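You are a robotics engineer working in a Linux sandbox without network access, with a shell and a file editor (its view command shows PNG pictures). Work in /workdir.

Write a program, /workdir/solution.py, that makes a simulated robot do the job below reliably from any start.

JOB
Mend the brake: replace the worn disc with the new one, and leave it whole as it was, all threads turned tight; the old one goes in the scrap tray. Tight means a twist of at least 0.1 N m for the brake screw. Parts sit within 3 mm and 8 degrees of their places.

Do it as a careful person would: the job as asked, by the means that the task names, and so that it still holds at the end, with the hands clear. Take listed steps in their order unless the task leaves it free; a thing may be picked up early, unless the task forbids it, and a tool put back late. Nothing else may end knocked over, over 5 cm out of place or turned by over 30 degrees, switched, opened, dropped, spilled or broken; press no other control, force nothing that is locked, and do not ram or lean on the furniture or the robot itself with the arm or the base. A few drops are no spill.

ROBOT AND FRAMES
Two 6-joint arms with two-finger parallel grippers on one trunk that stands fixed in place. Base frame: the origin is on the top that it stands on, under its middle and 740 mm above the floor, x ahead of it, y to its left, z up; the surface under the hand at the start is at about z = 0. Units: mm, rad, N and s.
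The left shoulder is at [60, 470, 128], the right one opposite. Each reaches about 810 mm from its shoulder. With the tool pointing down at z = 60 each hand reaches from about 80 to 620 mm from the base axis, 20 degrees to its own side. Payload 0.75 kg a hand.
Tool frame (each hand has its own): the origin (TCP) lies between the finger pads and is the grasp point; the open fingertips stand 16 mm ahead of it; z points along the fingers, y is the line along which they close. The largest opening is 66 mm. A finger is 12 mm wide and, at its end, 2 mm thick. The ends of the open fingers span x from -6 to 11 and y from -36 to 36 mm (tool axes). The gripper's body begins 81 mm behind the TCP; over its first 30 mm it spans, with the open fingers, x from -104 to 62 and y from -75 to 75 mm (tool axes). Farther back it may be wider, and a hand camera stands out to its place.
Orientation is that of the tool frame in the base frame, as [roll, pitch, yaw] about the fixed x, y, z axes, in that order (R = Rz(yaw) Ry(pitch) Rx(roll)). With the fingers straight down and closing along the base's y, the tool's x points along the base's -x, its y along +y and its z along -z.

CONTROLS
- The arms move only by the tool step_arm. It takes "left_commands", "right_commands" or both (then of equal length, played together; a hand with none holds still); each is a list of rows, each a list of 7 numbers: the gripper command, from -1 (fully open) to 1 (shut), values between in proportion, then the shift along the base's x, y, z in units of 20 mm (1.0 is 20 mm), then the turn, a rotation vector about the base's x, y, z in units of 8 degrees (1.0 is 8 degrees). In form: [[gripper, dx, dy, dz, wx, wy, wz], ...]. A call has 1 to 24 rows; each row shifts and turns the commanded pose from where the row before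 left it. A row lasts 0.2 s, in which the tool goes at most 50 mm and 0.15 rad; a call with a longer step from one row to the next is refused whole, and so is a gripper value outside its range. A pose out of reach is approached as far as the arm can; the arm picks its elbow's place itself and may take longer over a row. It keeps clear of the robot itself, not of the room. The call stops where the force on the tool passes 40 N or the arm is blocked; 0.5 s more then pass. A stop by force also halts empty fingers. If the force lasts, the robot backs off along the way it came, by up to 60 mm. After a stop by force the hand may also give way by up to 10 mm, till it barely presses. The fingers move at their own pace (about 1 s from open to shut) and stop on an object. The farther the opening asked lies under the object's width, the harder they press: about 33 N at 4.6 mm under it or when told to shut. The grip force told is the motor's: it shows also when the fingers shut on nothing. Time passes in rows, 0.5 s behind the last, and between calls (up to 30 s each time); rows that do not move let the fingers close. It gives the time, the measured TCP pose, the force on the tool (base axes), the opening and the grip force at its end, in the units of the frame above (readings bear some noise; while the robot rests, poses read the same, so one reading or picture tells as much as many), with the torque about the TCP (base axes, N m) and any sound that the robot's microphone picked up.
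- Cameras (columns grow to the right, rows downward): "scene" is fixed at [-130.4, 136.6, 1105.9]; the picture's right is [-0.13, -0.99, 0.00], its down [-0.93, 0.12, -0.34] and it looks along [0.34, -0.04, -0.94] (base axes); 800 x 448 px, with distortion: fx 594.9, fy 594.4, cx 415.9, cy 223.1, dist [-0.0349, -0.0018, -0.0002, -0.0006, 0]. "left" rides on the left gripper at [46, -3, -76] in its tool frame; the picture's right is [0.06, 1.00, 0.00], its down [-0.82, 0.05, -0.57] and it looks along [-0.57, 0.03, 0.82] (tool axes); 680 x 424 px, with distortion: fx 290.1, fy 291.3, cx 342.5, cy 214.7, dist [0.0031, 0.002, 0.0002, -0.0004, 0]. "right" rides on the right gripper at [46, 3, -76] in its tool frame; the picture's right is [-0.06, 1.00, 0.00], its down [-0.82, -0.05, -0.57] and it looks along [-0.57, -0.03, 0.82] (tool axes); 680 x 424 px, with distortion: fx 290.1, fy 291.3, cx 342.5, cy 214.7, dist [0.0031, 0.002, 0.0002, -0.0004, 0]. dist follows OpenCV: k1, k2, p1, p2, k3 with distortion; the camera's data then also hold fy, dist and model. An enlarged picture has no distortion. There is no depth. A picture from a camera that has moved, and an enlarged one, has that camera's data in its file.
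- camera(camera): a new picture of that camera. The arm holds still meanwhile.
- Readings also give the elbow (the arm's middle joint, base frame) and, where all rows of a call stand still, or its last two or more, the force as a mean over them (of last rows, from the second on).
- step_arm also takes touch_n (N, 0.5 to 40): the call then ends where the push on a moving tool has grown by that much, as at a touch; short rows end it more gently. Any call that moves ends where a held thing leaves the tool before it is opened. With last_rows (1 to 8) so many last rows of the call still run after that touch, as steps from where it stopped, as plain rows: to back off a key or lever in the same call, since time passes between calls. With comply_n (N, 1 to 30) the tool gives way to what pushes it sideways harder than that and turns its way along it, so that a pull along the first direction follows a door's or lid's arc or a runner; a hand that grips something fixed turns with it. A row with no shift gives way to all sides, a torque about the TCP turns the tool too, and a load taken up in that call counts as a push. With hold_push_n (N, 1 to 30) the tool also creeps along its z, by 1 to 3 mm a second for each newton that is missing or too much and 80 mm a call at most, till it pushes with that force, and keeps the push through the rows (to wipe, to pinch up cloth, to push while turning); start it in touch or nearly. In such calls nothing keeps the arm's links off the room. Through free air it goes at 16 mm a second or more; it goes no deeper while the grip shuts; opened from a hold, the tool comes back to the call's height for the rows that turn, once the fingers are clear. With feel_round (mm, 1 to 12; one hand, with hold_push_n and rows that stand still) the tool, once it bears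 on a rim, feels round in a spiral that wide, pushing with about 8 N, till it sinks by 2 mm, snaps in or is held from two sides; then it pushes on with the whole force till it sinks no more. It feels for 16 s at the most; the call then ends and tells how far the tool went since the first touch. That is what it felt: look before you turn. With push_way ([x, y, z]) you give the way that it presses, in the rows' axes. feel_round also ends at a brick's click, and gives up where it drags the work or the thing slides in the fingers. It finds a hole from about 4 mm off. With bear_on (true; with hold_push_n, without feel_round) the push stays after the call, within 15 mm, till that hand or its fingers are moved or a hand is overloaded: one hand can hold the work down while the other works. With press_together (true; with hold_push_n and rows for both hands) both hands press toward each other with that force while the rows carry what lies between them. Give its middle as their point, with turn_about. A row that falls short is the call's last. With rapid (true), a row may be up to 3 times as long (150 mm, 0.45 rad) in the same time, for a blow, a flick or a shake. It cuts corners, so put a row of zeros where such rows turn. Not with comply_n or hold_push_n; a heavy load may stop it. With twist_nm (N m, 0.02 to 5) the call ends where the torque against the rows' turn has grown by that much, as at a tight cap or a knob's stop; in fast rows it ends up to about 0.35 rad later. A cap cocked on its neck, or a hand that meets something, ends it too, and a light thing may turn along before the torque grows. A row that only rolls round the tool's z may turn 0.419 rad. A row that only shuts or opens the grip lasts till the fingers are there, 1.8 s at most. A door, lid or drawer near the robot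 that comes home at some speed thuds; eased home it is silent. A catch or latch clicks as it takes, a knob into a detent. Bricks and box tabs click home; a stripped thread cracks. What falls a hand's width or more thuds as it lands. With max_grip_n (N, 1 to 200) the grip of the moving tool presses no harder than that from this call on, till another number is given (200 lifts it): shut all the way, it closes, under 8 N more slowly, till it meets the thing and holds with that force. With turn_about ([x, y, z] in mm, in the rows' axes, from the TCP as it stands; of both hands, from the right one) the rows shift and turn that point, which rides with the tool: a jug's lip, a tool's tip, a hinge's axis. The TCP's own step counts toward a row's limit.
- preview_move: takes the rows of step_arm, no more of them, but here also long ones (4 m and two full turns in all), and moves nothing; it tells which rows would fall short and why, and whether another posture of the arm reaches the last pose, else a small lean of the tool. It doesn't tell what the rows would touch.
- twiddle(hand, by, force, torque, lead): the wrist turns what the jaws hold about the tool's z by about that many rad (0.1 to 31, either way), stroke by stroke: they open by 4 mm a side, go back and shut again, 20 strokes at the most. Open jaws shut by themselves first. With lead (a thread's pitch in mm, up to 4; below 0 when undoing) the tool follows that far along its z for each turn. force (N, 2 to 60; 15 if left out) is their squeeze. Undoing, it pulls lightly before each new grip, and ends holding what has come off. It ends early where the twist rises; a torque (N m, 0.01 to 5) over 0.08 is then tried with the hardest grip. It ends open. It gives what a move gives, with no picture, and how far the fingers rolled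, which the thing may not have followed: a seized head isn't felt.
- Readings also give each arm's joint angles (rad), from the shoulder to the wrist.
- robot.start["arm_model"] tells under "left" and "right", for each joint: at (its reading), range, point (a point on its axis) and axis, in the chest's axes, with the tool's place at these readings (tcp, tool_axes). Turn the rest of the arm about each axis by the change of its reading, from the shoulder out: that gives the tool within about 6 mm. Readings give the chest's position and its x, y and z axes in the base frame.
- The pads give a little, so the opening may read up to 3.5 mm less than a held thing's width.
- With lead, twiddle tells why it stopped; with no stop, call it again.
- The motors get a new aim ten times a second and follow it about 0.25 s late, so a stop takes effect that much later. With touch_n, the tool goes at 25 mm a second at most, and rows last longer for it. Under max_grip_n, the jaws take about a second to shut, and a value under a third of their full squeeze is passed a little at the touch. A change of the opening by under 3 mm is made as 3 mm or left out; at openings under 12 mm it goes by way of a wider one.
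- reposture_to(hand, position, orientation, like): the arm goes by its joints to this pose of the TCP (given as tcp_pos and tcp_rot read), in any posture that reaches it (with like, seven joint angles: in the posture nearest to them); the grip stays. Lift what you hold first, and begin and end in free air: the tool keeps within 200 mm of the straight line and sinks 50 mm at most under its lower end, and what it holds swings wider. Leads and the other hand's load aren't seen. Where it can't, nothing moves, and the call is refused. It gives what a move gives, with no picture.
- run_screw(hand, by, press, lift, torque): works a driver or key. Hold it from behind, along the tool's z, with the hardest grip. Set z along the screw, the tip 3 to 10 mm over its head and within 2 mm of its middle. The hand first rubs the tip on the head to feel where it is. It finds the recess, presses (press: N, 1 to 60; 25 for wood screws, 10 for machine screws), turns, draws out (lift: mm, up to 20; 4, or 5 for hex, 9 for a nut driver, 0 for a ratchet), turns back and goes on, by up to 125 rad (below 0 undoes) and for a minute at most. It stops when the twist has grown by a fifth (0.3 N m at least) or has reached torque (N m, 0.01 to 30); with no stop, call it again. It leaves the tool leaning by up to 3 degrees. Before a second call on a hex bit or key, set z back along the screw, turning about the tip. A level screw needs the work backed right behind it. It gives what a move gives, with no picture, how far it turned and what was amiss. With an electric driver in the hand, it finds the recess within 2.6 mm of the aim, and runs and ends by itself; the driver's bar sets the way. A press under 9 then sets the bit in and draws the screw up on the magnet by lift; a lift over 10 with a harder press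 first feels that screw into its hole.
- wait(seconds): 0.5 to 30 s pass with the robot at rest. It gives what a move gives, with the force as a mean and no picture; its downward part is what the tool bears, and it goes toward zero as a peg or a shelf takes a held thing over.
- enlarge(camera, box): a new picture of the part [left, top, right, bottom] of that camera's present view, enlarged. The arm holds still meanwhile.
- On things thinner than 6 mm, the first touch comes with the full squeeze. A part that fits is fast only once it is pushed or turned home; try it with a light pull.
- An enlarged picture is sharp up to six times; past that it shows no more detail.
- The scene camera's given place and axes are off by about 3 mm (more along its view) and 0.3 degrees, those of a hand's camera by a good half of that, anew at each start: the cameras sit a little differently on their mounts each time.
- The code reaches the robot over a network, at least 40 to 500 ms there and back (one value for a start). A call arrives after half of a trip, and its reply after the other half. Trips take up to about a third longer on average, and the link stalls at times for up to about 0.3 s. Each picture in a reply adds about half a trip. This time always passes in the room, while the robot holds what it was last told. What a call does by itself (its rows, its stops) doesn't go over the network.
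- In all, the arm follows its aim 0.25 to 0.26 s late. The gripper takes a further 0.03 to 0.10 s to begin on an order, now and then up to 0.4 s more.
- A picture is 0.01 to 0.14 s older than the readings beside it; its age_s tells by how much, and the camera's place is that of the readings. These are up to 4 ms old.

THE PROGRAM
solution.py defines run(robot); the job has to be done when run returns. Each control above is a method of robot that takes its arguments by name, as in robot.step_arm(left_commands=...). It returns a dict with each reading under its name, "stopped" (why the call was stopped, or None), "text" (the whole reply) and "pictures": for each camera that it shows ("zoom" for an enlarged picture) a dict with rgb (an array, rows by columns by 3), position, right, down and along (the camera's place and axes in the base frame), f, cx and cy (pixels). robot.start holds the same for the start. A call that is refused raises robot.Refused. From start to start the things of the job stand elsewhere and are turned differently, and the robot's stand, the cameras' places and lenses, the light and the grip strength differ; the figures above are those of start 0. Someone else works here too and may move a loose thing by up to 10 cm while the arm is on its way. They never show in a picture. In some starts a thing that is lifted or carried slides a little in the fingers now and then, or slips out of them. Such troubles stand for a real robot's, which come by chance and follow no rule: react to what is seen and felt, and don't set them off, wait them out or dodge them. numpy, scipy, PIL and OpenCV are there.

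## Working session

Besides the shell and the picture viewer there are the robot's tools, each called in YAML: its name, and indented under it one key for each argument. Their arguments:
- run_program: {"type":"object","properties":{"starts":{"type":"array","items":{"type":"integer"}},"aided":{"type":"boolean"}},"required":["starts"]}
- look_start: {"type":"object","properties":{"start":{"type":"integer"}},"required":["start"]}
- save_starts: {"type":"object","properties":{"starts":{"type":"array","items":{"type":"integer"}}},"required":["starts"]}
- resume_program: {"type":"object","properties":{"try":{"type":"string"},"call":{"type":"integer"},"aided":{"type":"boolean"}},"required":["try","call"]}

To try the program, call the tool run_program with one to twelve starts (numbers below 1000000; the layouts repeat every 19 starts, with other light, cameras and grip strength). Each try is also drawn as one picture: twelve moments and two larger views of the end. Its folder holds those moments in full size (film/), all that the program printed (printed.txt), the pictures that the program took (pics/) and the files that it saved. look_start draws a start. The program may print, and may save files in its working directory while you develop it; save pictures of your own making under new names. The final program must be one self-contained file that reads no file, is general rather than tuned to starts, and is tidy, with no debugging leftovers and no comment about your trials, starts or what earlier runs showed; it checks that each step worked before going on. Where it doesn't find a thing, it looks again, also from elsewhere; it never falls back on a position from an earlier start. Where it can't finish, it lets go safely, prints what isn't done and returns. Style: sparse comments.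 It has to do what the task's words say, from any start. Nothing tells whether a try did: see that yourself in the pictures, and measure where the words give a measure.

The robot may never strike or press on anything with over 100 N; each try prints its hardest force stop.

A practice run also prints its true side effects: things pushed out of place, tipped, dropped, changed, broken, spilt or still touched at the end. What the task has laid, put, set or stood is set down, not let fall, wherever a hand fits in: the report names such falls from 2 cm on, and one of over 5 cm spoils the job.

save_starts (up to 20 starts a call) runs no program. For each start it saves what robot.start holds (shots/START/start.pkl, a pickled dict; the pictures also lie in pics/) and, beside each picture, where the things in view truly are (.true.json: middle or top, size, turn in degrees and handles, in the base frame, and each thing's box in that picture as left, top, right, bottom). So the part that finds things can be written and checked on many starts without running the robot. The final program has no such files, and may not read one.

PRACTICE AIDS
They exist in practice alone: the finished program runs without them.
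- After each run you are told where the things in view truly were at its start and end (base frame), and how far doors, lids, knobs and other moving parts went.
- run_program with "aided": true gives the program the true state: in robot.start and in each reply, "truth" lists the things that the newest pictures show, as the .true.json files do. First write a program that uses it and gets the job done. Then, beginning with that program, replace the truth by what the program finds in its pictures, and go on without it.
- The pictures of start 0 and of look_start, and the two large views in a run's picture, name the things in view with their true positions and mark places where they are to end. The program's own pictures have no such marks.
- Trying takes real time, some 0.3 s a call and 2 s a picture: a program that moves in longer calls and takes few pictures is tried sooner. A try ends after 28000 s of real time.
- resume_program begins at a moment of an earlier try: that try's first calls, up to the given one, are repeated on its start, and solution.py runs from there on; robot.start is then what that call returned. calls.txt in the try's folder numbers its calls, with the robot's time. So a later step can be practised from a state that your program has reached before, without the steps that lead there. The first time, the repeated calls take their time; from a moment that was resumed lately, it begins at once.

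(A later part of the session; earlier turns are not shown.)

```bash
cd /workdir; cat dev/mock.py | cut -c1-220
```

```text
"""Kinematic smoke test of solution.py: python mock.py [fault rate] layouts..."""
import sys, pickle, time, os, traceback; os.chdir('/tmp'); sys.path.insert(0,'/workdir'); sys.dont_write_bytecode=True
import numpy as np
import solution as S
from solution import *
L=pickle.load(open('/workdir/dev/layouts.pkl','rb'))
class Refused(Exception): pass
class Mock:
    Refused=Refused
    def __init__(self,k,rate,seed):
        self.start=pickle.load(open(f'/workdir/shots/{k}/start.pkl','rb')); self._n=0; self.t=0; self.rng=np.random.default_rng(seed); self.rate=rate
        self.kin={s:Arm(self,s) for s in ('left','right')}
        self.st={s:dict(aim=a.read,q=a.q.copy(),c=a.q.copy(),w=66.0,F=np.zeros(3)) for s,a in self.kin.items()}
        self.rise={1:0.0,-1:0.0}; self.job=None; self.notes=[]
    def fault(self,k=1): return self.rng.random()<self.rate*k
    def reply(self,stopped=None,text='clock'):
        self._n+=1; o=dict(clock=round(self.t,1),stopped=stopped,text=text,pictures={})
        for s,a in self.kin.items():
            st=self.st[s]; T=a.forward(st['q'])
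            o.update({s+'_tcp_pos':T[:3,3],s+'_tcp_rot':Rotation.from_matrix(T[:3,:3]).as_euler('xyz'),s+'_joint angles':np.insert(st['q'],2,0),s+'_grip_width':st['w'],s+'_ft_force':st['F'],s+'_torque':T[:3,2]*st.get('tw
        return o
    def pic(self,camera):
        p=dict(self.start['pictures'][camera]); p['rgb']=np.full_like(p['rgb'],128); self.t+=.25; o=self.reply(); o['pictures']={camera:p,'zoom':p}; return o
    def camera(self,camera): return self.pic(camera)
    def enlarge(self,camera,box):
        assert box[2]>box[0] and box[3]>box[1] and min(box)>=0,box
        return self.pic(camera)
    def reposture_to(self,hand,position,orientation,like):
        st=self.st[hand]; st['c']=np.delete(like,2); st['q']=st['c']-DROOP; st['aim']=self.kin[hand].forward(st['c']); self.t+=3; return self.reply()
    def step_arm(self,twist_nm=None,max_grip_n=None,**kw):
        (key,rows),=kw.items(); s=key.split('_')[0]; a,st=self.kin[s],self.st[s]; job=self.job; arm=job.arms[s=='right']
        assert 1<=len(rows)<=24; text='clock'; stopped=None; roll0=st['q'][5]
        for r in rows:
            r=np.array(r); v=np.radians(r[4:]*8); A=st['aim']; assert np.isfinite(r).all() and abs(r[0])<=1
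            pure=np.linalg.norm(r[1:4])*20<1 and np.linalg.norm(np.cross(v,A[:3,2]))<0.01
            assert np.linalg.norm(r[1:4])*20<=50 and np.linalg.norm(v)<=(0.419 if pure else 0.15),r
            st['aim']=pose(A[:3,3]+r[1:4]*20,rot(v)@A[:3,:3]); c=a.solve(st['aim'],st['c']); lim=a.limits+(-.008,.008)
            if np.any(c<lim[:,0]) or np.any(c>lim[:,1]) or np.abs(a.forward(c)-st['aim']).max()>.1:
                text='out of reach'; self.notes.append(('reach',s,self.t,np.round(c,2))); c=np.clip(c,*lim.T)
            st['c']=c; free=c-DROOP-(arm.bias-arm.droop)+self.rng.normal(0,.0015,6)
            st['q']=np.clip(st['q'],free-FRICTION_BAND,free+FRICTION_BAND); self.t+=.2
        T,J=a.forward(st['q'],True); st['F']=np.zeros(3); st['tw']=0; M=job.motor.T; pen=0
        if isinstance(arm.load,Part):
            P=T@arm.hold; low=apply(P,arm.load.foot*UP); near=np.linalg.norm(low[:2]-M[:2,3])<20
            pen=(apply(job.seats(arm.load)[0],arm.load.foot*UP)[2] if near else 4)-low[2]
        elif arm.load and from_behind(arm):
            tip=(T@arm.hold)[:3,3]
            for e in (1,-1):
                h=apply(M,(e*34,0,103+self.rise[e]))
                if np.linalg.norm(tip[:2]-h[:2])<9 and tip[2]<h[2]-3:
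                    pen=h[2]-3-tip[2]; turn=(st['q'][5]-roll0)*a.spin
                    if abs(turn)>.2:
                        self.rise[e]=np.clip(self.rise[e]-turn/6.28*.8,0,4)
                        if self.rise[e]==0 and turn>0:
                            st['tw']=-.4
                            if twist_nm: stopped='the torque grew'
        if pen>0: st['q'][1]+=pen/J[2,1]; st['F'][2]=2*pen
        opening=(1-rows[-1][0])*33
        if opening>0: st['w']=opening
        elif not arm.load and (st['w']>30 and st.get('open',1)):
            st['w']=22.4; tip=tip_of(T)
            if not any(f.name in('grip_driver','pass_on') for f in traceback.extract_stack()):
                st['w']=[f for f,_ in traceback.walk_stack(None) if f.f_code.co_name=='take'][0].f_locals['part'].span
            if self.fault(8): st['w']=0
        elif arm.load and self.fault(.15): st['w']=0
        st['open']=opening>0
        if self.fault(.1): stopped='force'
        if stopped: st['aim']=a.forward(st['q'])
        self.t+=.75; return self.reply(stopped,text)
def one(k,rate,seed):
    S.fit_pose=lambda views,body,T,*a,**kw:(T,0.9,100)
    r=Mock(k,rate,seed)
    S.fit_pose=lambda views,body,T,*a,**kw:(T,0.9 if not r.fault() else .3,100)
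    S.locate=lambda view,body,guesses,*a,**kw:(guesses[0],0.9 if not r.fault(2) else .3,100)
    g=lambda n,z=0: flat(*L[k][n]['centre'][:2],z,np.radians(L[k][n]['yaw']))
    D=(g('cross screwdriver',24) if 'cross screwdriver' in L[k] else flat(70,-235,24,1.5))@pose((102,0,0),np.c_[UP,(0,1,0),(-1,0,0)])
    true=dict(motor=g('joint motor'),tray=g('scrap tray'),driver=D); true['new disc']=g('new disc',L[k]['new disc']['centre'][2])
    def spot(self,thing,camera,view):
        if r.fault(10): return False
        T=true[thing.name] if thing.T is None else thing.T
        thing.T=thing.settled(T,apply(T,thing.pivot)+1000*UP); return True
    S.Bench.spot=spot
    def rise(self,screw):
        RISE(self,screw); x=r.rise[screw.end]-.2; screw.place(x,x-1.2,x+1.7); return screw.rise
    S.Screwing.measure=rise
    def shows(self):
        SHOWS(self); return not r.fault(30)
    S.Fitting.disc_shows=shows
    def misfit(self,arm,part,G):
        MISFIT(self,arm,part,G); return 2.0 if part is self.cover else 0.3
    S.Fitting.misfit=misfit
    init=S.Job.__init__
    def spy(self,robot): r.job=self; init(self,robot)
    S.Job.__init__=spy; t=time.time()
    try: S.run(r)
    except Exception: traceback.print_exc(limit=-5,file=sys.stdout)
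    S.Job.__init__=init
    print('== layout',k,'sim %.0f s, %d calls, cpu %.0f s'%(r.t,r._n,time.time()-t),r.rise,r.notes[:3],flush=True)
RISE,MISFIT,SHOWS=S.Screwing.measure,S.Fitting.misfit,S.Fitting.disc_shows
class P(pickle.Pickler):
    def reducer_override(self,o):
        assert getattr(type(o),'__module__','')!='solution',o
        return NotImplemented
S.pickle=type('x',(),dict(dump=staticmethod(lambda o,f:P(f).dump(o))))
if os.environ.get('V'): S.log=print
rate=float(sys.argv[1])
for k in sys.argv[2:]: one(int(k)%19,rate,int(k))
```

```bash
cd /workdir; wc -l dev/v_core.py dev/arm.py dev/models.py dev/bench.py dev/screws.py dev/parts.py dev/job.py; cat dev/arm.py
```

```text
  416 dev/v_core.py
  381 dev/arm.py
  129 dev/models.py
  139 dev/bench.py
  355 dev/screws.py
  277 dev/parts.py
  136 dev/job.py
 1833 total


# ---------------------------------------------------------------- arms

JOINTS = [0, 1, 3, 4, 5, 6]
FRICTION_BAND = np.array([6, 13, 5, 4, 3, 6]) * 1e-3
DROOP = np.array([0, -10, -6, 0, -2, 0]) * 1e-3
STIFFNESS = np.array([80, 220, 220, 20, 40, 10]) * 1e3  # N mm per rad
SHOULDER_DRAG = 1100.0  # N mm of friction that show in the force reading
DOUBT = np.array([0.02, 0.012, 0.008, 0.04, 0.04, 0.04, 5, 8, 2])  # how far the joints (rad) and the arm's place (mm) may be off
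SWING = (-1.11, 1.334)  # beyond this the shoulder meets the trunk
OPEN = 66.0
TIP, PAD = 17.0, 3.4  # the middle of the pads' ends, along the tool's z and x
FINGERTIPS = np.array([0, 0, TIP])
UPPER, FORE, WRIST, KINK = 305.94, 300.0, 200.0, 0.1974  # link lengths; the upper arm's bend


class Failed(Exception):
    """A step did not work."""


def hand_pose(tip, yaw):
    """The tool pointing down with its fingertips at tip and its camera toward yaw."""
    return flat(*tip, yaw) @ pose(FINGERTIPS, np.diag([1.0, -1.0, -1.0]))


def leaning(point, toward, tilt, inset):
    """A hand that leans toward an azimuth about its closing line, with the camera on the high side
    (tilt > 0) or the low one. The fingers' lowest corner is level with point, inset past it."""
    way = np.array([np.cos(toward), np.sin(toward), 0])
    R = rot(abs(tilt) * np.cross(UP, way)) @ hand_pose((0, 0, 0), toward + np.pi * (tilt >= 0))[:3, :3]
    return pose(point + inset * way - R @ (-1.8 if tilt >= 0 else 8.55, 0, TIP), R)


def tip_of(T):
    return apply(T, FINGERTIPS)


def finger_points(width, heights):
    """Points on the fingers' skin at some distances from their tips."""
    s = np.array(heights, float)[:, None]
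    u, v = np.array([[0, .25, .5, .75, 1, 1, 1, .75, .5, .25, 0, 0], [0, 0, 0, 0, 0, .5, 1, 1, 1, 1, 1, .5]])
    x = (-1.8 - 0.33 * s) * (1 - u) + (8.55 + 0.2 * s) * u
    one = np.stack([x, width / 2 + np.minimum(1.65 + 0.45 * s, 32) * v, TIP - s + 0 * u], -1).reshape(-1, 3)
    return np.vstack([one, one * (1, -1, 1)])


BODY_POINTS = np.array([(x, y, z) for x in np.linspace(-104, 62, 9) for y in np.linspace(-75, 75, 9) for z in (-81, -111)])


def finger_edges(width):
    line = np.array([[-10.4, 2.5, -9], [-1.8, 0, 16], [8.55, 0, 16], [8.55, 1.65, 16], [13.5, 12.6, -9]])
    return [Rim("finger", (line + (0, width / 2, 0)) * (1, side, 1), closed=False) for side in (1, -1)]


def finger_bulk(width):
    corners = np.array([[-1.9, -0.2, 16.2], [8.7, -0.2, 16.2], [8.7, 1.9, 16.2], [-1.9, 1.9, 16.2],
                        [-20, 3, -45], [21, 3, -45], [21, 30, -45], [-20, 30, -45]])
    root = np.array([[x, y, z] for x in (-20, 22) for y in (3, 32) for z in (-36, -52)])
    return [Solid("finger", [(c + (0, width / 2, 0)) * (1, side, 1)]) for side in (1, -1) for c in (corners, root)]


def line(start, end, pace=35.0, turn=0.13):
    shift, v = end[:3, 3] - start[:3, 3], rotvec(end[:3, :3] @ start[:3, :3].T)
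    if np.linalg.norm(shift) < 0.5 and np.linalg.norm(np.cross(v, start[:3, 2])) < 0.005:
        turn = 0.412
    n = int(max(1, np.ceil(np.linalg.norm(shift) / pace), np.ceil(np.linalg.norm(v) / turn)))
    return [pose(start[:3, 3] + shift * k / n, rot(v * k / n) @ start[:3, :3]) for k in range(1, n + 1)]


class Arm(Camera):
    """One arm. Poses given to it are true ones; offset and shift hold what its readings miss."""

    def __init__(self, robot, side):
        super().__init__(robot, side)
        model = robot.start["arm_model"][side]
        chest = pose(robot.start["chest position"], Rotation.from_matrix(np.transpose(robot.start["chest axes"])).as_matrix())
        self.zero = np.array(model["at"])[JOINTS]
        self.limits = np.array(model["range"])[JOINTS] + (0.01, -0.01)
        self.limits[0] = SWING
        self.points = apply(chest, np.array(model["point"])[JOINTS])
        self.axes = unit(np.array(model["axis"])[JOINTS]) @ chest[:3, :3].T
        self.home = chest @ pose(model["tcp"], Rotation.from_matrix(np.transpose(model["tool_axes"])).as_matrix())
        self.spin = np.sign(self.axes[5] @ self.home[:3, 2])
        self.offset, self.shift, self.trusted = np.zeros(6), np.zeros(3), False
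        self.droop = DROOP
        self.opening = OPEN
        self.focus = FINGERTIPS
        self.load, self.hold = None, None  # the thing in the hand, and its pose there
        self.take(robot.start)
        self.aim, self.astray = self.read, True  # the commanded pose, and whether it is in doubt
        self.rest = hand_pose((280, 0.96 * self.points[0, 1], 310), np.pi)
        self.calibrate()

    def forward(self, q, jacobian=False):
        T, points, axes = np.eye(4), [], []
        for p, a, R in zip(self.points, self.axes, rot(self.axes * (q - self.zero)[:, None])):
            points.append(apply(T, p))
            axes.append(T[:3, :3] @ a)
            T = T @ pose(p - R @ p, R)
        T = T @ self.home
        if jacobian:
            return T, np.vstack([np.cross(axes, T[:3, 3] - np.array(points)).T, np.transpose(axes)])
        return T

    def command(self, q):
        return self.forward(np.clip(q, *self.limits.T))

    def solve(self, T, q):
        q = np.array(q, float)
        for _ in range(40):
            now, J = self.forward(q, True)
            e = np.r_[T[:3, 3] - now[:3, 3], rotvec(T[:3, :3] @ now[:3, :3].T)]
            if np.abs(e).max() < 1e-5:
                break
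            step = np.linalg.lstsq(J, e, rcond=None)[0]
            q += step * min(1.0, 0.4 / np.abs(step).max())
        return q

    def take(self, reply):
        self.reply, s = reply, self.side
        self.read = pose(reply[s + "_tcp_pos"], Rotation.from_euler("xyz", reply[s + "_tcp_rot"]).as_matrix())
        self.q = self.solve(self.read, np.array(reply[s + "_joint angles"])[JOINTS])
        self.width = reply[s + "_grip_width"]
        self.force = np.array(reply.get(s + "_mean force", reply[s + "_ft_force"]))
        self.twist = np.array(reply[s + "_torque"]) @ self.read[:3, 2]
        self.stopped = reply["stopped"]

    def pose_at(self, q):
        return pose(self.shift) @ self.forward(q + self.offset)

    @property
    def true(self):
        return self.pose_at(self.q)

    @property
    def tip(self):
        return tip_of(self.true)

    @property
    def roll(self):
        return self.spin * self.q[5]

    @property
    def eye(self):
        return self.true @ self.mount

    @property
    def asked(self):
        """The joints of the commanded pose."""
        return self.solve(self.aim, self.q)

    @property
    def leverage(self):
        """How the working point and the tool's axes move with each joint."""
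        T, J = self.forward(self.q + self.offset, True)
        J[:3] += np.cross(J[3:].T, T[:3, :3] @ self.focus).T
        return J

    @property
    def bias(self):
        """How far each joint's command has to lie from where it is to stay."""
        return self.droop + (self.load.weight * self.leverage[2] / STIFFNESS if self.load else 0)

    def correct(self, T):
        for _ in range(4):
            now, J = self.true, np.c_[self.forward(self.q + self.offset, True)[1], np.eye(6, 3)]
            step = DOUBT * (np.linalg.pinv(J * DOUBT) @ np.r_[T[:3, 3] - now[:3, 3], rotvec(T[:3, :3] @ now[:3, :3].T)])
            self.offset, self.shift, self.trusted = self.offset + step[:6], self.shift + step[6:], True

    def joints_for(self, T, near=None):
        return self.solve(pose(-self.shift) @ T, (self.q if near is None else near) + self.offset) - self.offset

    def reach(self, T, spare=0.0):
        """Joint readings for a pose, or None where it is too near the arm's limits."""
        x, y, h = T[:3, 3] - WRIST * T[:3, 2] - self.points[1] - self.shift
        r, azimuth = np.hypot(x, y), np.arctan2(y, x)
        d, swing = np.hypot(r, h), self.axes[0, 2] * azimuth
        if not (SWING[0] + spare < swing - self.offset[0] < SWING[1] - spare and 190 < d < 580 - 400 * spare):
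            return None
        upper = np.arctan2(r, h) - np.arccos((UPPER ** 2 + d * d - FORE ** 2) / (2 * UPPER * d))
        fore = np.arctan2(r, h) + np.arccos((FORE ** 2 + d * d - UPPER ** 2) / (2 * FORE * d))
        R = rot((0, -fore, 0)) @ rot((0, 0, -azimuth)) @ T[:3, :3]
        q = np.array([swing, upper - KINK, fore - upper + KINK, self.spin * np.arctan2(R[1, 2], R[0, 2]),
                      np.arccos(np.clip(R[2, 2], -1, 1)), self.spin * np.arctan2(R[2, 1], -R[2, 0])]) - self.offset
        q[5] = wrap(q[5])
        free = np.all((np.abs(q - self.limits.mean(1)) < np.ptp(self.limits, axis=1) / 2 - 0.07 - spare)[1:])
        return q if free and q[4] > 0.27 + spare else None

    def first(self, poses, spare=0.0):
        """The first of some poses that is within reach, else the last."""
        return next((T for T in poses if self.reach(T, spare) is not None), poses[-1])

    def stance(self, point, focus, roll=0.0, spare=0.01):
        """The most upright pose within reach that brings a point of the tool to a place."""
        def joints(R, focus):
            T = pose(point - R @ focus, R)
            q = self.reach(T, spare)
            return self.reach(rolled(T, 1), spare) if q is None else q

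        for tilt in np.radians(np.arange(0, 40, 0.5)):
            for toward in np.radians(np.arange(0, 360, 10)):
                q = joints(leaning(np.zeros(3), toward, tilt, 0)[:3, :3], focus * UP)
                if q is not None:
                    R = self.pose_at(np.r_[q[:5], roll * self.spin])[:3, :3]
                    if joints(R, focus) is not None:
                        return pose(point - R @ focus, R)
        raise Failed("a place is out of reach")

    def play(self, aims, **options):
        """Go through commanded poses, in as many rows as they need. False if that was cut short."""
        aims = [P for start, end in zip([self.aim] + aims, aims) for P in line(start, end, 48, 0.145)]
        for first in range(0, len(aims), 24):
            rows, last = [], self.aim
            for aim in aims[first:first + 24]:
                turn = np.degrees(rotvec(aim[:3, :3] @ last[:3, :3].T)) / 8
                row = [1 - 2 * self.opening / OPEN, *(aim[:3, 3] - last[:3, 3]) / 20, *turn]
                rows.append([round(float(x), 6) for x in row])
                last = aim
            self.take(self.robot.step_arm(**{self.side + "_commands": rows}, **options))
            self.aim, self.astray = (self.read, True) if self.stopped else (last, self.astray)
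            note(self)  # DEV
            if self.load and (self.width < self.load.narrowest or "left the tool" in (self.stopped or "")):
                lost, self.load = self.load, None
                lost.T = self.true @ self.hold
                raise Failed(f"the {lost.name} slipped out of the hand")
            if self.stopped and not options:
                raise Failed(self.stopped)
            if self.stopped:
                return False
            if "out of reach" in self.reply["text"]:
                self.reposture(self.q + self.bias)
                return False
        return True

    def learn(self, change):
        self.droop = DROOP + np.clip(self.droop + change - DROOP, -0.025, 0.025)

    def move(self, T, pace=35.0):
        q = self.joints_for(T)
        lead = FRICTION_BAND * np.clip((q - self.q) / 0.01, -1, 1) * 0.8
        aims = line(self.aim, self.command(q + self.bias + lead), pace)
        before = self.q
        if self.play(aims + aims[-1:] * (len(aims) > 1)):
            self.learn(np.clip(q - self.q, -0.015, 0.015) * 0.4 * (np.abs(q - before) > 0.03))

    def follow(self, poses):
        """Go through close-set poses, leading each joint across its friction band."""
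        aims, last = [self.aim], self.q
        for T in poses:
            q = self.joints_for(T, last)
            lead = FRICTION_BAND * np.clip((q - last) / 0.004, -1, 1) * 0.7
            aims.append(self.command(q + self.bias + lead))
            last = q
        return self.play(aims[1:] + aims[-1:])

    def wind(self, roll, pace=0.41, **options):
        """Turn the wrist alone to a roll."""
        q = self.asked
        angles = np.linspace(q[5], self.spin * roll, 2 + int(abs(self.spin * roll - q[5]) / pace))
        return self.play([self.command(np.r_[q[:5], angle]) for angle in angles[1:]], **options)

    def above(self, T, by):
        """The pose from which sinking leads to T."""
        return self.pose_at(self.joints_for(T) + by * np.eye(6)[1] / self.leverage[2, 1])

    def sink(self, by, q=None):
        """Go down (or up) by the shoulder alone; friction keeps the other joints where they are, or at q."""
        lift = np.eye(6)[1] / self.leverage[2, 1]
        start = np.where(lift, self.q, self.q if q is None else q) + self.bias - np.sign(by * lift) * FRICTION_BAND
        return self.play([self.command(start - z * lift) for z in np.r_[np.linspace(0, by, 2 + int(abs(by) / 3)), by]])

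    def creep(self, T, push):
        """Sink to T in steps (or rise, with a push below 0). False where something holds against that push."""
        q, way, lever = self.q, np.sign(push), abs(self.leverage[2, 1])
        step = pace = np.clip(0.013 * lever, 3, 4.5)
        while (left := -way * self.miss(T)[0][2]) > 0:
            self.sink(way * step, q)
            borne = way * (self.force[2] + (self.load.weight if self.load else 0)) - SHOULDER_DRAG / lever
            note(self, "lower", self.miss(T)[0], self.force, "L %.0f step %.1f borne %.1f" % (lever, step, borne))  # DEV
            if left + way * self.miss(T)[0][2] > 1:
                step = pace
            elif borne > abs(push) or step > pace + 0.03 * lever:
                return False
            else:
                step += 0.007 * lever
        return True

    def reposture(self, q):
        """Go by the joints. This also fixes the commanded pose where it is not known."""
        q = np.clip(q, *(self.limits + (0.02, -0.02)).T)
        aim = self.forward(q)
        angles = Rotation.from_matrix(aim[:3, :3]).as_euler("xyz")
        self.take(self.robot.reposture_to(hand=self.side, position=aim[:3, 3].tolist(), orientation=angles.tolist(),
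                                          like=np.insert(q, 2, 0).tolist()))
        self.aim, self.astray = (self.read, True) if self.stopped else (aim, False)
        note(self)  # DEV

    def lifted(self, q, level):
        """Joint readings with the hand and its load raised above level: straight up, or else by the shoulder."""
        load = [apply(self.hold, self.load.corners)] if self.load else []
        points = np.vstack([finger_points(self.opening, [0]), BODY_POINTS, *load])
        for _ in range(2):
            T = self.pose_at(q)
            short = max(0, level - apply(T, points)[:, 2].min())
            if self.reach(raised(T, short), -0.01) is None:
                q = q + short * np.eye(6)[1] / self.forward(q, True)[1][2, 1]
            else:
                q = self.joints_for(raised(T, short), q)
        return q

    def travel(self, T, level=135.0, pace=35.0):
        """Go to T by the joints, keeping above level."""
        if self.reach(T, -0.03) is None:
            raise Failed("a place is out of reach")
        last = self.lifted(self.reach(T, -0.03), level)
        for _ in range(3):
            aims, first = [self.aim], self.lifted(self.q, level)
            for q in np.linspace(first, last, int(2 + np.abs(last - first)[:5].max() / 0.12 + abs(last - first)[5] / 0.5)):
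                aims += line(aims[-1], self.command(self.lifted(q, level) + self.bias), pace)
            if self.play(aims[1:] + aims[-1:]) or np.linalg.norm(self.tip - tip_of(self.pose_at(last))) < 25:
                if self.astray or np.abs(self.asked - self.q - self.bias).max() > 0.045:
                    self.reposture(self.q + self.bias)
                return self.move(T, pace)
        raise Failed("the arm does not get through")

    def grip(self, opening):
        self.opening = opening
        self.play([self.aim])
        return self.width

    def limit_grip(self, force):
        self.play([self.aim] * 2, max_grip_n=force)

    def miss(self, T):
        """How far the working point (mm) and the tool's axes (degrees) are from a pose."""
        now = self.true
        return apply(T, self.focus) - apply(now, self.focus), np.degrees(rotvec(T[:3, :3] @ now[:3, :3].T))

    def settle(self, T, across=0.6, along=1.0, angle=0.8, tries=14):
        """Bring the hand to a pose in free air, leading each joint across its friction band."""
        droop = self.droop
        for n in range(tries):
            d, a = self.miss(T)
            slack = 1 + max(0, n - tries / 2) / tries * 2
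            if np.hypot(*d[:2]) < across * slack and abs(d[2]) < along * slack and np.abs(a).max() < angle * slack:
                note(self, n, d, a)  # DEV
                return True
            scale = 1 / np.r_[across, across, along, np.radians([angle] * 3)]
            J, e = self.leverage * scale[:, None], np.r_[d, np.radians(a)] * scale
            best = None
            for code in range(1, 64):
                used = [j for j in range(6) if code >> j & 1]
                step = np.linalg.lstsq(J[:, used], e, rcond=None)[0]
                cost = np.sum((J[:, used] @ step - e) ** 2) + np.sum((J[:, used] * 0.0015) ** 2)
                if best is None or cost < best[0]:
                    best = cost, used, step
            step = np.zeros(6)
            step[best[1]] = best[2]
            wanted, way = self.q + step, np.sign(step)
            push = self.command(wanted + self.bias + way * FRICTION_BAND)
            before = self.q
            if not self.play([push]) or np.linalg.norm(self.force) > 22:
                break
            short = np.clip(wanted - self.q, -0.012, 0.012)
            stuck = (way != 0) & (np.abs(self.q - before) < 0.001)
            self.learn(np.where(way != 0, 0.5 * short + stuck * way * 0.001, 0.3 * short))
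        note(self, "unsettled", *self.miss(T))  # DEV
        self.droop = (droop + self.droop) / 2
        return False

    def picture(self, around=None, margin=1.15):
        view = super().picture(around, margin)
        view.blind = cv2.dilate(silhouette(view, self.true, finger_bulk(self.width)), np.ones((7, 7)))
        return view

    def calibrate(self):
        """Find where the camera really sits from the outline of the open fingers."""
        T, share, _ = fit_pose([self.lens], finger_edges(self.width), self.read, (4, 4, 4, 0.01, 0.01, 0.01),
                               reaches=(24, 8, 2))
        self.mount = inv(T if share > 0.7 else self.read) @ self.lens.T
```

```bash
cd /workdir; cat dev/parts.py
```

```text
# ---------------------------------------------------------------- the parts

PLAY = 12.0  # how much wider than a part the fingers open
SHAFT_TOP = 104.0


class Fitting(Screwing):
    def seats(self, part):
        M = self.motor.T
        return [M @ flat(0, 0, 80, k * np.pi / 2) for k in range(4)] if part.body is DISC else [M]

    def seat(self, part, seated):
        for piece in (part, self.plate, self.housing) if part is self.cover else (part,):
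            piece.seated = seated
        disc = LINING if self.worn.seated or self.new.seated else HUB
        self.motor.body = FRAME + disc + PLATE * self.plate.seated + (HOUSING if self.housing.seated else STUDS)

    def where(self, part):
        return self.seats(part)[0] if part.seated else part.T

    def blocks(self, moving):
        M, S, D = self.motor.T, self.tray.T, self.driver.T
        found = [block(M, 0, 900, 900), block(np.eye(4), 75, r=52), block(np.eye(4), 600, r=32),
                 block(M, 14, 60, 50), block(M, 76, 46, 31), block(M, 112, r=5),
                 *(block(M, 92, r=5.5, x=x) for x in (PITCH, -PITCH)),
                 *(block(S, 30, 2, 55, x=x) for x in (63, -63)), *(block(S, 30, 65, 2, y=y) for y in (53, -53)),
                 block(facing(D, UP) @ pose((0, 0, 102), np.c_[UP, (0, -1, 0), (1, 0, 0)]), 15 if self.holder(self.driver) else 40, 88, r=16)]
        for part in (*self.layers, self.worn, self.new):
            if part is not moving:
                T = self.where(part)
                found.append(block(T, apply(T, part.corners)[:, 2].max(), part.length - part.radius, r=part.radius))
        return found

    def strain(self, arm, T, part, blocks):
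        """How hard it is for a hand to stand at T and over it: for its reach, and for the room around it."""
        spare = next((s for s in (0.06, 0.04, 0.02) if all(arm.reach(raised(T, z), s) is not None for z in (0, 40))), None)
        if spare is None:
            return np.inf
        fingers = gaps(apply(raised(T, 6), finger_points(part.span + PLAY, (0, 5, 10, 16, 24, 34, 46))), blocks).min()
        body = apply(T, BODY_POINTS)
        room = min(2.5 * fingers, gaps(body, blocks).min(), body[:, 2].min() - 9)
        return np.inf if room < 4 else (0.06 - spare) * 25 + max(0, 14 - room) / 7 + max(0, body[:, 0].max() - 290) / 40

    def plan(self, part, goals):
        """The easiest way to bring a part to one of the goals: its cost, the arm, the grip and the goal."""
        blocks, start, best = self.blocks(part), self.where(part), (np.inf, None, None, None)
        holder = self.holder(part)
        ways = [(0, holder, inv(holder.hold))] if holder else [(cost, arm, H) for cost, H in part.grips for arm in self.arms if not arm.load]
        for cost, arm, H in ways:
            if cost < best[0] and not holder:
                cost += self.strain(arm, start @ H, part, blocks)
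            for G in goals:
                if cost < best[0]:
                    best = min(best, (cost + self.strain(arm, G @ H, part, blocks), arm, H, G), key=lambda way: way[0])
        log("plan", part.name, "%.2f" % best[0], *((best[1].side, "lean %.0f" % lean(best[2]), "cam", (start @ best[2])[:3, 0], apply(best[3], part.pivot)) if best[1] else ()))  # DEV
        return best

    def clearings(self, arm, part):
        """Poses for a part on bare ground within an arm's easy reach, the best places first."""
        side, start = np.sign(arm.rest[1, 3]), self.where(part)
        blocks = self.blocks(part)[1:] + [block(self.tray.T, 30, 65, 55)]
        arm.opening = arm.opening if arm.load else OPEN
        self.go(arm, hand_pose((260, side * 210, 340), 0), 200)
        view = arm.picture()
        if arm.load:
            view.blind |= cv2.dilate(silhouette(view, arm.true @ arm.hold, part.body), np.ones((15, 15)))
        X = np.stack(np.meshgrid(np.arange(60, 340, 2.0), side * np.arange(-40, 440, 2.0), 4.0, indexing="ij"), -1)[:, :, 0]
        uv = view.pixels(X.reshape(-1, 3))
        tone = view.sample(view.tone, uv.reshape(*X.shape[:2], 2))
        edge = np.hypot(*(cv2.Sobel(tone, cv2.CV_32F, k, 1 - k) / 8 for k in (0, 1))).max(2)
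        bare = (edge < 4) & view.inside(uv).reshape(edge.shape) & (gaps(X, blocks) > 5)
        room = 2 * cv2.distanceTransform(np.pad(bare, 1).astype(np.uint8), cv2.DIST_L2, 5)[1:-1, 1:-1]
        cv2.imwrite("edge%d.png" % len(LOG), np.hstack([tone[..., ::-1], np.dstack([edge * 25] * 3), np.dstack([room * 4] * 3)]).clip(0, 255).astype(np.uint8))  # DEV
        spare, out = room - part.radius - 8, X[..., 0] + 0.24 * side * X[..., 1] - 215
        cost = np.abs(out) / 40 - np.minimum(spare, 20) / 8 + np.linalg.norm(X - apply(start, part.pivot), axis=2) / 300
        cost[spare <= 0] = np.inf
        while np.isfinite(cost.min()):
            at = X[np.unravel_index(cost.argmin(), cost.shape)]
            cost[np.linalg.norm(X - at, axis=2) < 30] = np.inf
            poses = [flat(*at[:2], 4 - part.foot, heading(start) + a) for a in np.radians(sorted(range(-180, 180, 15), key=abs))]
            ends = [(apply(T, np.outer((1, -1), (part.length, 0, 0))) - X[0, 0]) / (2, 2 * side, 1) for T in poses]
            yield [T for T, at in zip(poses, ends) if view.sample(room, at[:, 1::-1]).min() > 8]

    def see_part(self, arm, part, reach):
        """Bring a hand and a part into one frame: by the motor if the part sits on it."""
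        if part.seated:
            return self.sight(arm, reach)
        view = arm.picture(apply(part.T, part.corners), 1.45 + reach / 25)
        T = part.fit(view, [part.T], reach + 5, turns=(0, -10, 10) if reach > 15 else (0,), doubt=1.0 if reach > 15 else 0.4)
        if T is None:
            raise Failed(f"the {part.name} is not where it was")
        part.T = T

    def see_load(self, arm, view=None):
        part, guess = arm.load, arm.true @ arm.hold
        view = view or arm.picture(apply(guess, part.corners), 1.3)
        T = part.fit(view, [guess], 0, doubt=0.4, least=0.8)
        if T is None:
            hinge = pose(part.pivot)
            swings = [guess @ hinge @ pose(R=rot(a * inv(arm.hold)[:3, 1])) @ inv(hinge) for a in (0, -0.2, 0.2)]
            T = part.fit(view, swings, 8, turns=(0, -10, 10))
        if T is None:
            raise Failed(f"the {part.name} is not seen in the hand")
        arm.hold = inv(arm.true) @ T
        arm.focus = apply(arm.hold, part.foot * UP)
        return T

    def take(self, part, goals):
        """Pick a part up so that it can be brought to one of the goals. Gives the arm and that goal."""
        for _ in range(3):
            cost, arm, H, G = self.plan(part, goals)
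            if arm is None:
                raise Failed(f"the {part.name} is out of reach")
            if arm.load:
                return arm, G
            before = self.where(part)
            arm.opening, arm.focus = OPEN, apply(inv(H), part.pivot)
            self.go(arm, arm.first([raised(backed(before @ H, 60 - up), up) for up in (0, 30, 60)], 0.02))
            self.see_part(arm, part, 25)
            start = self.where(part)
            if lean(inv(before) @ start) < 5 and self.strain(arm, start @ H, part, self.blocks(part)) < cost + 1:
                break
        arm.opening = part.span + PLAY
        arm.move(raised(start @ H, 20), 20)
        self.see_part(arm, part, 0)
        start = self.where(part)
        T = raised(start @ H, -2.5 * (part.seated and part in (self.cover, self.plate)))
        arm.settle(raised(T, 18), 1.2, 3.0, 1.5, 4)
        arm.follow([raised(T, z) for z in (14, 10, 6)])
        arm.settle(arm.above(T, 4), 1.0, 2.0, 2.0, 5)
        arm.sink(-arm.miss(T)[0][2])
        log("take", part.name, *arm.miss(T), arm.force, arm.reply["clock"])  # DEV
        if np.linalg.norm(arm.miss(T)[0]) > 4.5 or abs(arm.grip(0) - part.span) > 5:
            raise Failed(f"the {part.name} was missed")
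        log("   gripped", arm.width, *arm.miss(T), arm.force)  # DEV
        T = arm.true
        arm.follow([raised(T, z) for z in (3, 6, 9, 12)])
        log("   lifted", *arm.miss(T), arm.force)  # DEV
        if part.seated and arm.miss(T)[0][2] > -7 and arm.force[2] < -11:
            arm.move(T)
            raise Stuck(f"the {part.name} does not come off")
        arm.load, arm.hold = part, inv(T) @ start
        self.refuge = start if G[2, 3] + part.foot > 50 else G
        arm.follow([raised(T, z) for z in (15, 19, 24, 32, 40)])
        self.seat(part, False)
        part.T = self.see_load(arm)
        return arm, G

    def let_go(self, arm):
        part, arm.load = arm.load, None
        part.T, T = arm.true @ arm.hold, arm.true
        arm.grip(part.span + PLAY)
        arm.follow([raised(T, z) for z in (5, 12, 22, 40)])

    def set_down(self, arm, G):
        """Lower the load till the ground bears it."""
        part, T = arm.load, G @ inv(arm.hold)
        self.go(arm, raised(T, 24))
        arm.settle(raised(T, 12), 2, 3, 2, 3)
        for step in (4.5, 6.5):
            arm.lower(raised(T, -25), step)
        log("   down", arm.miss(T)[0], arm.force)  # DEV
        if arm.miss(T)[0][2] < -14:
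            raise Failed(f"something lies where the {part.name} is to go")
        self.let_go(arm)
        self.see_part(arm, part, 8)

    def put_aside(self, part):
        arm = self.holder(part) or self.plan(part, [self.where(part)])[1]
        for goals in islice(self.clearings(arm, part), 6) if arm else ():
            if self.plan(part, goals)[1]:
                return self.set_down(*self.take(part, goals))
        raise Failed(f"the {part.name} can't be put aside")

    def disc_shows(self):
        """The worn disc is dark around a light core; the plate that lies over it looks alike all over."""
        M, arm = self.motor.T, self.plan(self.worn, [self.where(self.worn)])[1] or self.arms[0]
        arm.opening = OPEN
        self.overlook(arm, 0.0)
        view = self.sight(arm, 25, [(M, PLATE)])
        ring, core = (np.median(view.sample(view.rgb, view.pixels(apply(M, circle(r, 84))))) for r in (18.5, 11.5))
        log("disc shows", ring, core)  # DEV
        return ring < 0.7 * core or ring < 40

    def scrap(self, part):
        arm, G = self.take(part, [self.tray.T @ flat(0, 0, 8, a) for a in np.radians(range(0, 360, 20))])
        self.go(arm, raised(G @ inv(arm.hold), 110))
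        view, before = arm.picture(), self.tray.T
        T = self.tray.fit(view, [before], 30, [(self.see_load(arm, view), part.body)], (0, -8, 8))
        if T is None:
            self.park(arm)
            self.find(self.tray)
        else:
            self.tray.T = self.tray.settled(T, view.T[:3, 3])
        self.refuge = pose((self.tray.T - before)[:3, 3] * (1, 1, 0)) @ G
        self.set_down(arm, self.refuge)

    def scrapped(self, part):
        x, y, z = apply(inv(self.tray.T), part.middle)
        return not part.seated and not self.holder(part) and abs(x) < 48 and abs(y) < 38 and z < 20

    def watch_load(self, arm, reach):
        """See the part in the hand and the motor behind it."""
        part = arm.load
        marks = np.vstack([apply(self.motor.T, oblong(55, 45, 60)), apply(arm.true @ arm.hold, part.corners)])
        view = arm.picture(marks, 1.05 + reach / 80)
        self.align(arm, view, reach, [(self.see_load(arm, view), part.body)])

    def thread(self, arm, G, entry, tight):
        """Lower the load past a height at which it may catch. A tight fit is pushed harder, and rolled to and fro."""
        def over(z):
            return raised(G @ inv(arm.hold), z)

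        def through():
            return arm.miss(over(entry - 3.2))[0][2] > 0

        for _ in range(4):
            hold = arm.hold
            for across in (0.7, 0.4):
                self.watch_load(arm, 0)
                arm.settle(arm.above(over(entry), 3), across, 1.2, 2 * across, 8)
            log("hover", *arm.miss(over(0)), arm.reply["clock"], arm.bias * 1000)  # DEV
            arm.lower(over(entry - 3.5), 6.0 if tight else 3.8)
            for turn in np.radians([3, 3, -3, -3, -3, -3, 3, 3]):
                if tight and not through():
                    arm.play([rolled(arm.aim, turn)] * 2)
                    log("   rolled", *arm.miss(over(0)), arm.force)  # DEV
            self.watch_load(arm, 0)
            log("   sunk", *arm.miss(over(0)), arm.force)  # DEV
            if through():
                return
            if lean(inv(hold) @ arm.hold) > 6:
                break
            arm.sink(-6)
        raise Failed(f"the {arm.load.name} does not go on")

    def misfit(self, arm, part, G):
        """How far the rim of a part lies from where it should on the motor."""
        self.overlook(arm, arm.roll)
        view = self.sight(arm, 12, [(G, part.body)])
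        for _ in range(2):
            T = part.fit(view, [G], 0, turns=(0, -4, 4), doubt=0.3)
            if T is None:
                return np.inf
            self.align(arm, view, 0, [(T, part.body)])
        log("   left", apply(inv(G) @ T, part.pivot) - part.pivot, np.degrees(rotvec(inv(G) @ T)), [(t["name"][:5], t["centre"], t["yaw"], t["tilt"]) for t in TRUTH[0].get("truth", []) if t["name"] in ("joint motor", "new disc", "pressure plate", "green magnet housing", "brake screw") and "centre" in t])  # DEV
        rim = part.pivot + np.outer((1, -1), (min(PITCH, part.length), 0, 0))
        return np.linalg.norm((apply(T, rim) - apply(G, rim)) * (1, 1, 0.5), axis=1).max()

    def mount(self, part):
        """Put a part on the motor. Gives its misfit."""
        if self.plan(part, self.seats(part))[0] > 3.5 and not part.seated:
            self.put_aside(part)
        arm, G = self.take(part, self.seats(part))
        tall, T = SHAFT_TOP - G[2, 3] - part.foot, G @ inv(arm.hold)
        beside = [pose(T[:3, :2] @ (30, y) * (1, 1, 0) + (x, 0, tall + 30)) @ T for y in (-65, 65, -40, 40, 0) for x in (0, 20, 40, 60)]
        self.go(arm, arm.first([P for P in beside if np.hypot(*P[:2, 3]) > 130] + [raised(T, tall + 30)], 0.03))
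        self.watch_load(arm, 25)
        arm.move(raised(G @ inv(arm.hold), tall + 24), 25)
        arm.settle(raised(G @ inv(arm.hold), tall + 12), 1.5, 3, 2, 3)
        self.thread(arm, G, tall, False)
        if tall - 5 > part.snug + 8:
            arm.follow([raised(G @ inv(arm.hold), z) for z in np.linspace(tall - 8, part.snug + 6, 3)])
        self.thread(arm, G, part.snug, True)
        arm.lower(raised(G @ inv(arm.hold), -1.0), 4.0)
        d, a = arm.miss(G @ inv(arm.hold))
        log("   seated", d, a, arm.force)  # DEV
        if abs(d[2]) > 2.5:
            raise Failed(f"the {part.name} does not reach its seat")
        self.let_go(arm)
        misfit = self.misfit(arm, part, G)
        if misfit > 4.5:
            raise Failed(f"the {part.name} did not stay on its seat")
        self.seat(part, True)
        return misfit
```

```bash
cd /workdir; cat dev/job.py; cat mk.sh; cat /tmp/ed.py
```

```text
# ---------------------------------------------------------------- the job


class Job(Fitting):
    def __init__(self, robot):
        super().__init__(robot)
        self.screws = [Screw(1), Screw(-1)]
        self.steps = [("finding the things", self.survey, []),
                      ("undoing the screws", self.loosen, [self.driver]),
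                      ("laying the driver down", self.clear_hands, [self.driver, self.new]),
                      ("taking the cover off", self.open, self.layers),
                      ("putting the worn disc in the scrap tray", self.discard, [self.worn, self.tray]),
                      ("fitting the new disc", lambda: self.mount(self.new), [self.new]),
                      ("putting the cover back", self.close, self.layers),
                      ("tightening the screws", self.fasten, [self.driver]),
                      ("putting the driver back", self.return_driver, [self.driver])]

    def loosen(self):
        for screw in self.screws:
            if screw.home != OUT:
                self.undo(screw)

    def clear_hands(self):
        """A new disc that lies awkwardly is moved first, while the driver is not in the way."""
        if self.holder(self.driver) and 1.5 < self.plan(self.new, [self.new.T])[0] < np.inf:
            self.put_aside(self.new)
        self.return_driver()

    def open(self):
        if self.cover in self.layers:
            if self.cover.seated or self.holder(self.cover):
                self.put_aside(self.cover)
            if self.disc_shows():
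                return
            self.layers[:], self.housing.T = [self.housing, self.plate], self.cover.T
            self.seat(self.plate, True)
        if self.plate.seated or self.holder(self.plate):
            self.put_aside(self.plate)

    def discard(self):
        if self.worn.seated or not self.scrapped(self.worn):
            self.scrap(self.worn)
        if not self.scrapped(self.worn):
            raise Failed("the worn disc is not in the tray")

    def close(self):
        """The housing lies loose on the plate, and is set right by itself if its screws are off the posts."""
        misfit = np.inf
        for part in self.layers[::-1]:
            if not part.seated:
                misfit = self.mount(part)
        self.layers[:] = [self.housing, self.plate]
        for _ in range(2):
            if misfit > 1.0:
                misfit = self.mount(self.housing)

    def fasten(self):
        """The first screw is only started, so that the cover can still shift for the second."""
        self.run_in(self.screws[0], 1.5)
        for screw in self.screws[::-1]:
            if screw.home != IN:
                self.tighten(screw)

    def withdraw(self):
        """Get the hands out of whatever they were at, set a held part down and park."""
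        for arm in sorted(self.arms, key=lambda arm: arm.load is not None):
            with suppress(Failed, self.robot.Refused):
                if isinstance(arm.load, Part):
                    self.set_down(arm, self.refuge)
                elif not arm.load and np.linalg.norm(arm.tip - tip_of(arm.rest)) > 40:
                    arm.grip(min(OPEN, max(arm.opening, arm.width + 10)))
                    arm.move(arm.first([backed(arm.true, by) for by in (115, 50, 20, 0)]), 20)
            with suppress(Failed, self.robot.Refused):
                self.park(arm)

    def look_again(self, things):
        with suppress(Failed, self.robot.Refused):
            self.find_motor()
            self.find(*(thing for thing in things if not thing.seated and not self.holder(thing)))

    def work(self):
        """Go through the steps; gives those that are left undone."""
        at, failures = FIRST[0], [0] * len(self.steps)
        while at < len(self.steps):
            name, step, things = self.steps[at]
            try:
                step()
                at += 1
                save("step%d" % at, self)  # DEV
            except (Failed, self.robot.Refused) as trouble:
                print(f"{name}: {trouble}")
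                log("TROUBLE", name, trouble, max(a.reply["clock"] for a in self.arms)); traceback.print_exc(file=LOGF)  # DEV
                if STOP[0] or max(a.reply["clock"] for a in self.arms) > 1700 or sum(failures) > 4: raise  # DEV
                failures[at] += 1
                if failures[at] > 3:
                    break
                if step == self.open and self.cover.seated and (isinstance(trouble, Stuck) or failures[at] == 2):
                    at = 1
                    for screw in self.screws:
                        screw.place(THREAD, 0, THREAD)
                self.withdraw()
                if things:
                    self.look_again(things)
        return [name for name, _, _ in self.steps[at:]]

    def give_up(self):
        self.withdraw()
        with suppress(Failed, self.robot.Refused):
            self.return_driver()
        for arm in self.arms:
            with suppress(Failed, self.robot.Refused):
                if arm.load:
                    self.abandon(arm)
        self.withdraw()

    def abandon(self, arm):
        """Lower whatever is still held till it touches, and open."""
        T = leaning(np.array([230, 0.6 * arm.rest[1, 3], 0]), np.pi, np.radians(40 * (arm.hold[2, 3] > 60)), 0)
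        T = raised(T, 30 - apply(T @ arm.hold, arm.load.corners)[:, 2].min())
        self.go(arm, T)
        for z in range(5, 50, 5):
            if arm.force[2] < 10:
                arm.follow([raised(T, -z)])
        arm.load = None
        arm.grip(OPEN)


def run(robot):
    robot = Spy(robot)  # DEV
    job = Job(robot)
    left = job.work()
    if left:
        job.give_up()
    print("Not done: " + "; ".join(left) if left else "The brake is mended.")
#!/bin/sh
# usage: mk.sh "prelude" files...
pre="$1"; shift
cd /workdir/dev; (cat v_core.py arm.py note.py models.py dbg.py; echo "$pre"; cat "$@") > ../solution.py; cd /tmp; python -c "import sys; sys.path.insert(0,'/workdir'); sys.dont_write_bytecode=True; import solution"
def sub(f,a,b):
    f=f if f.startswith('/') else '/workdir/dev/'+f; s=open(f).read(); assert s.count(a)==1,(f,a,s.count(a)); open(f,'w').write(s.replace(a,b))
```

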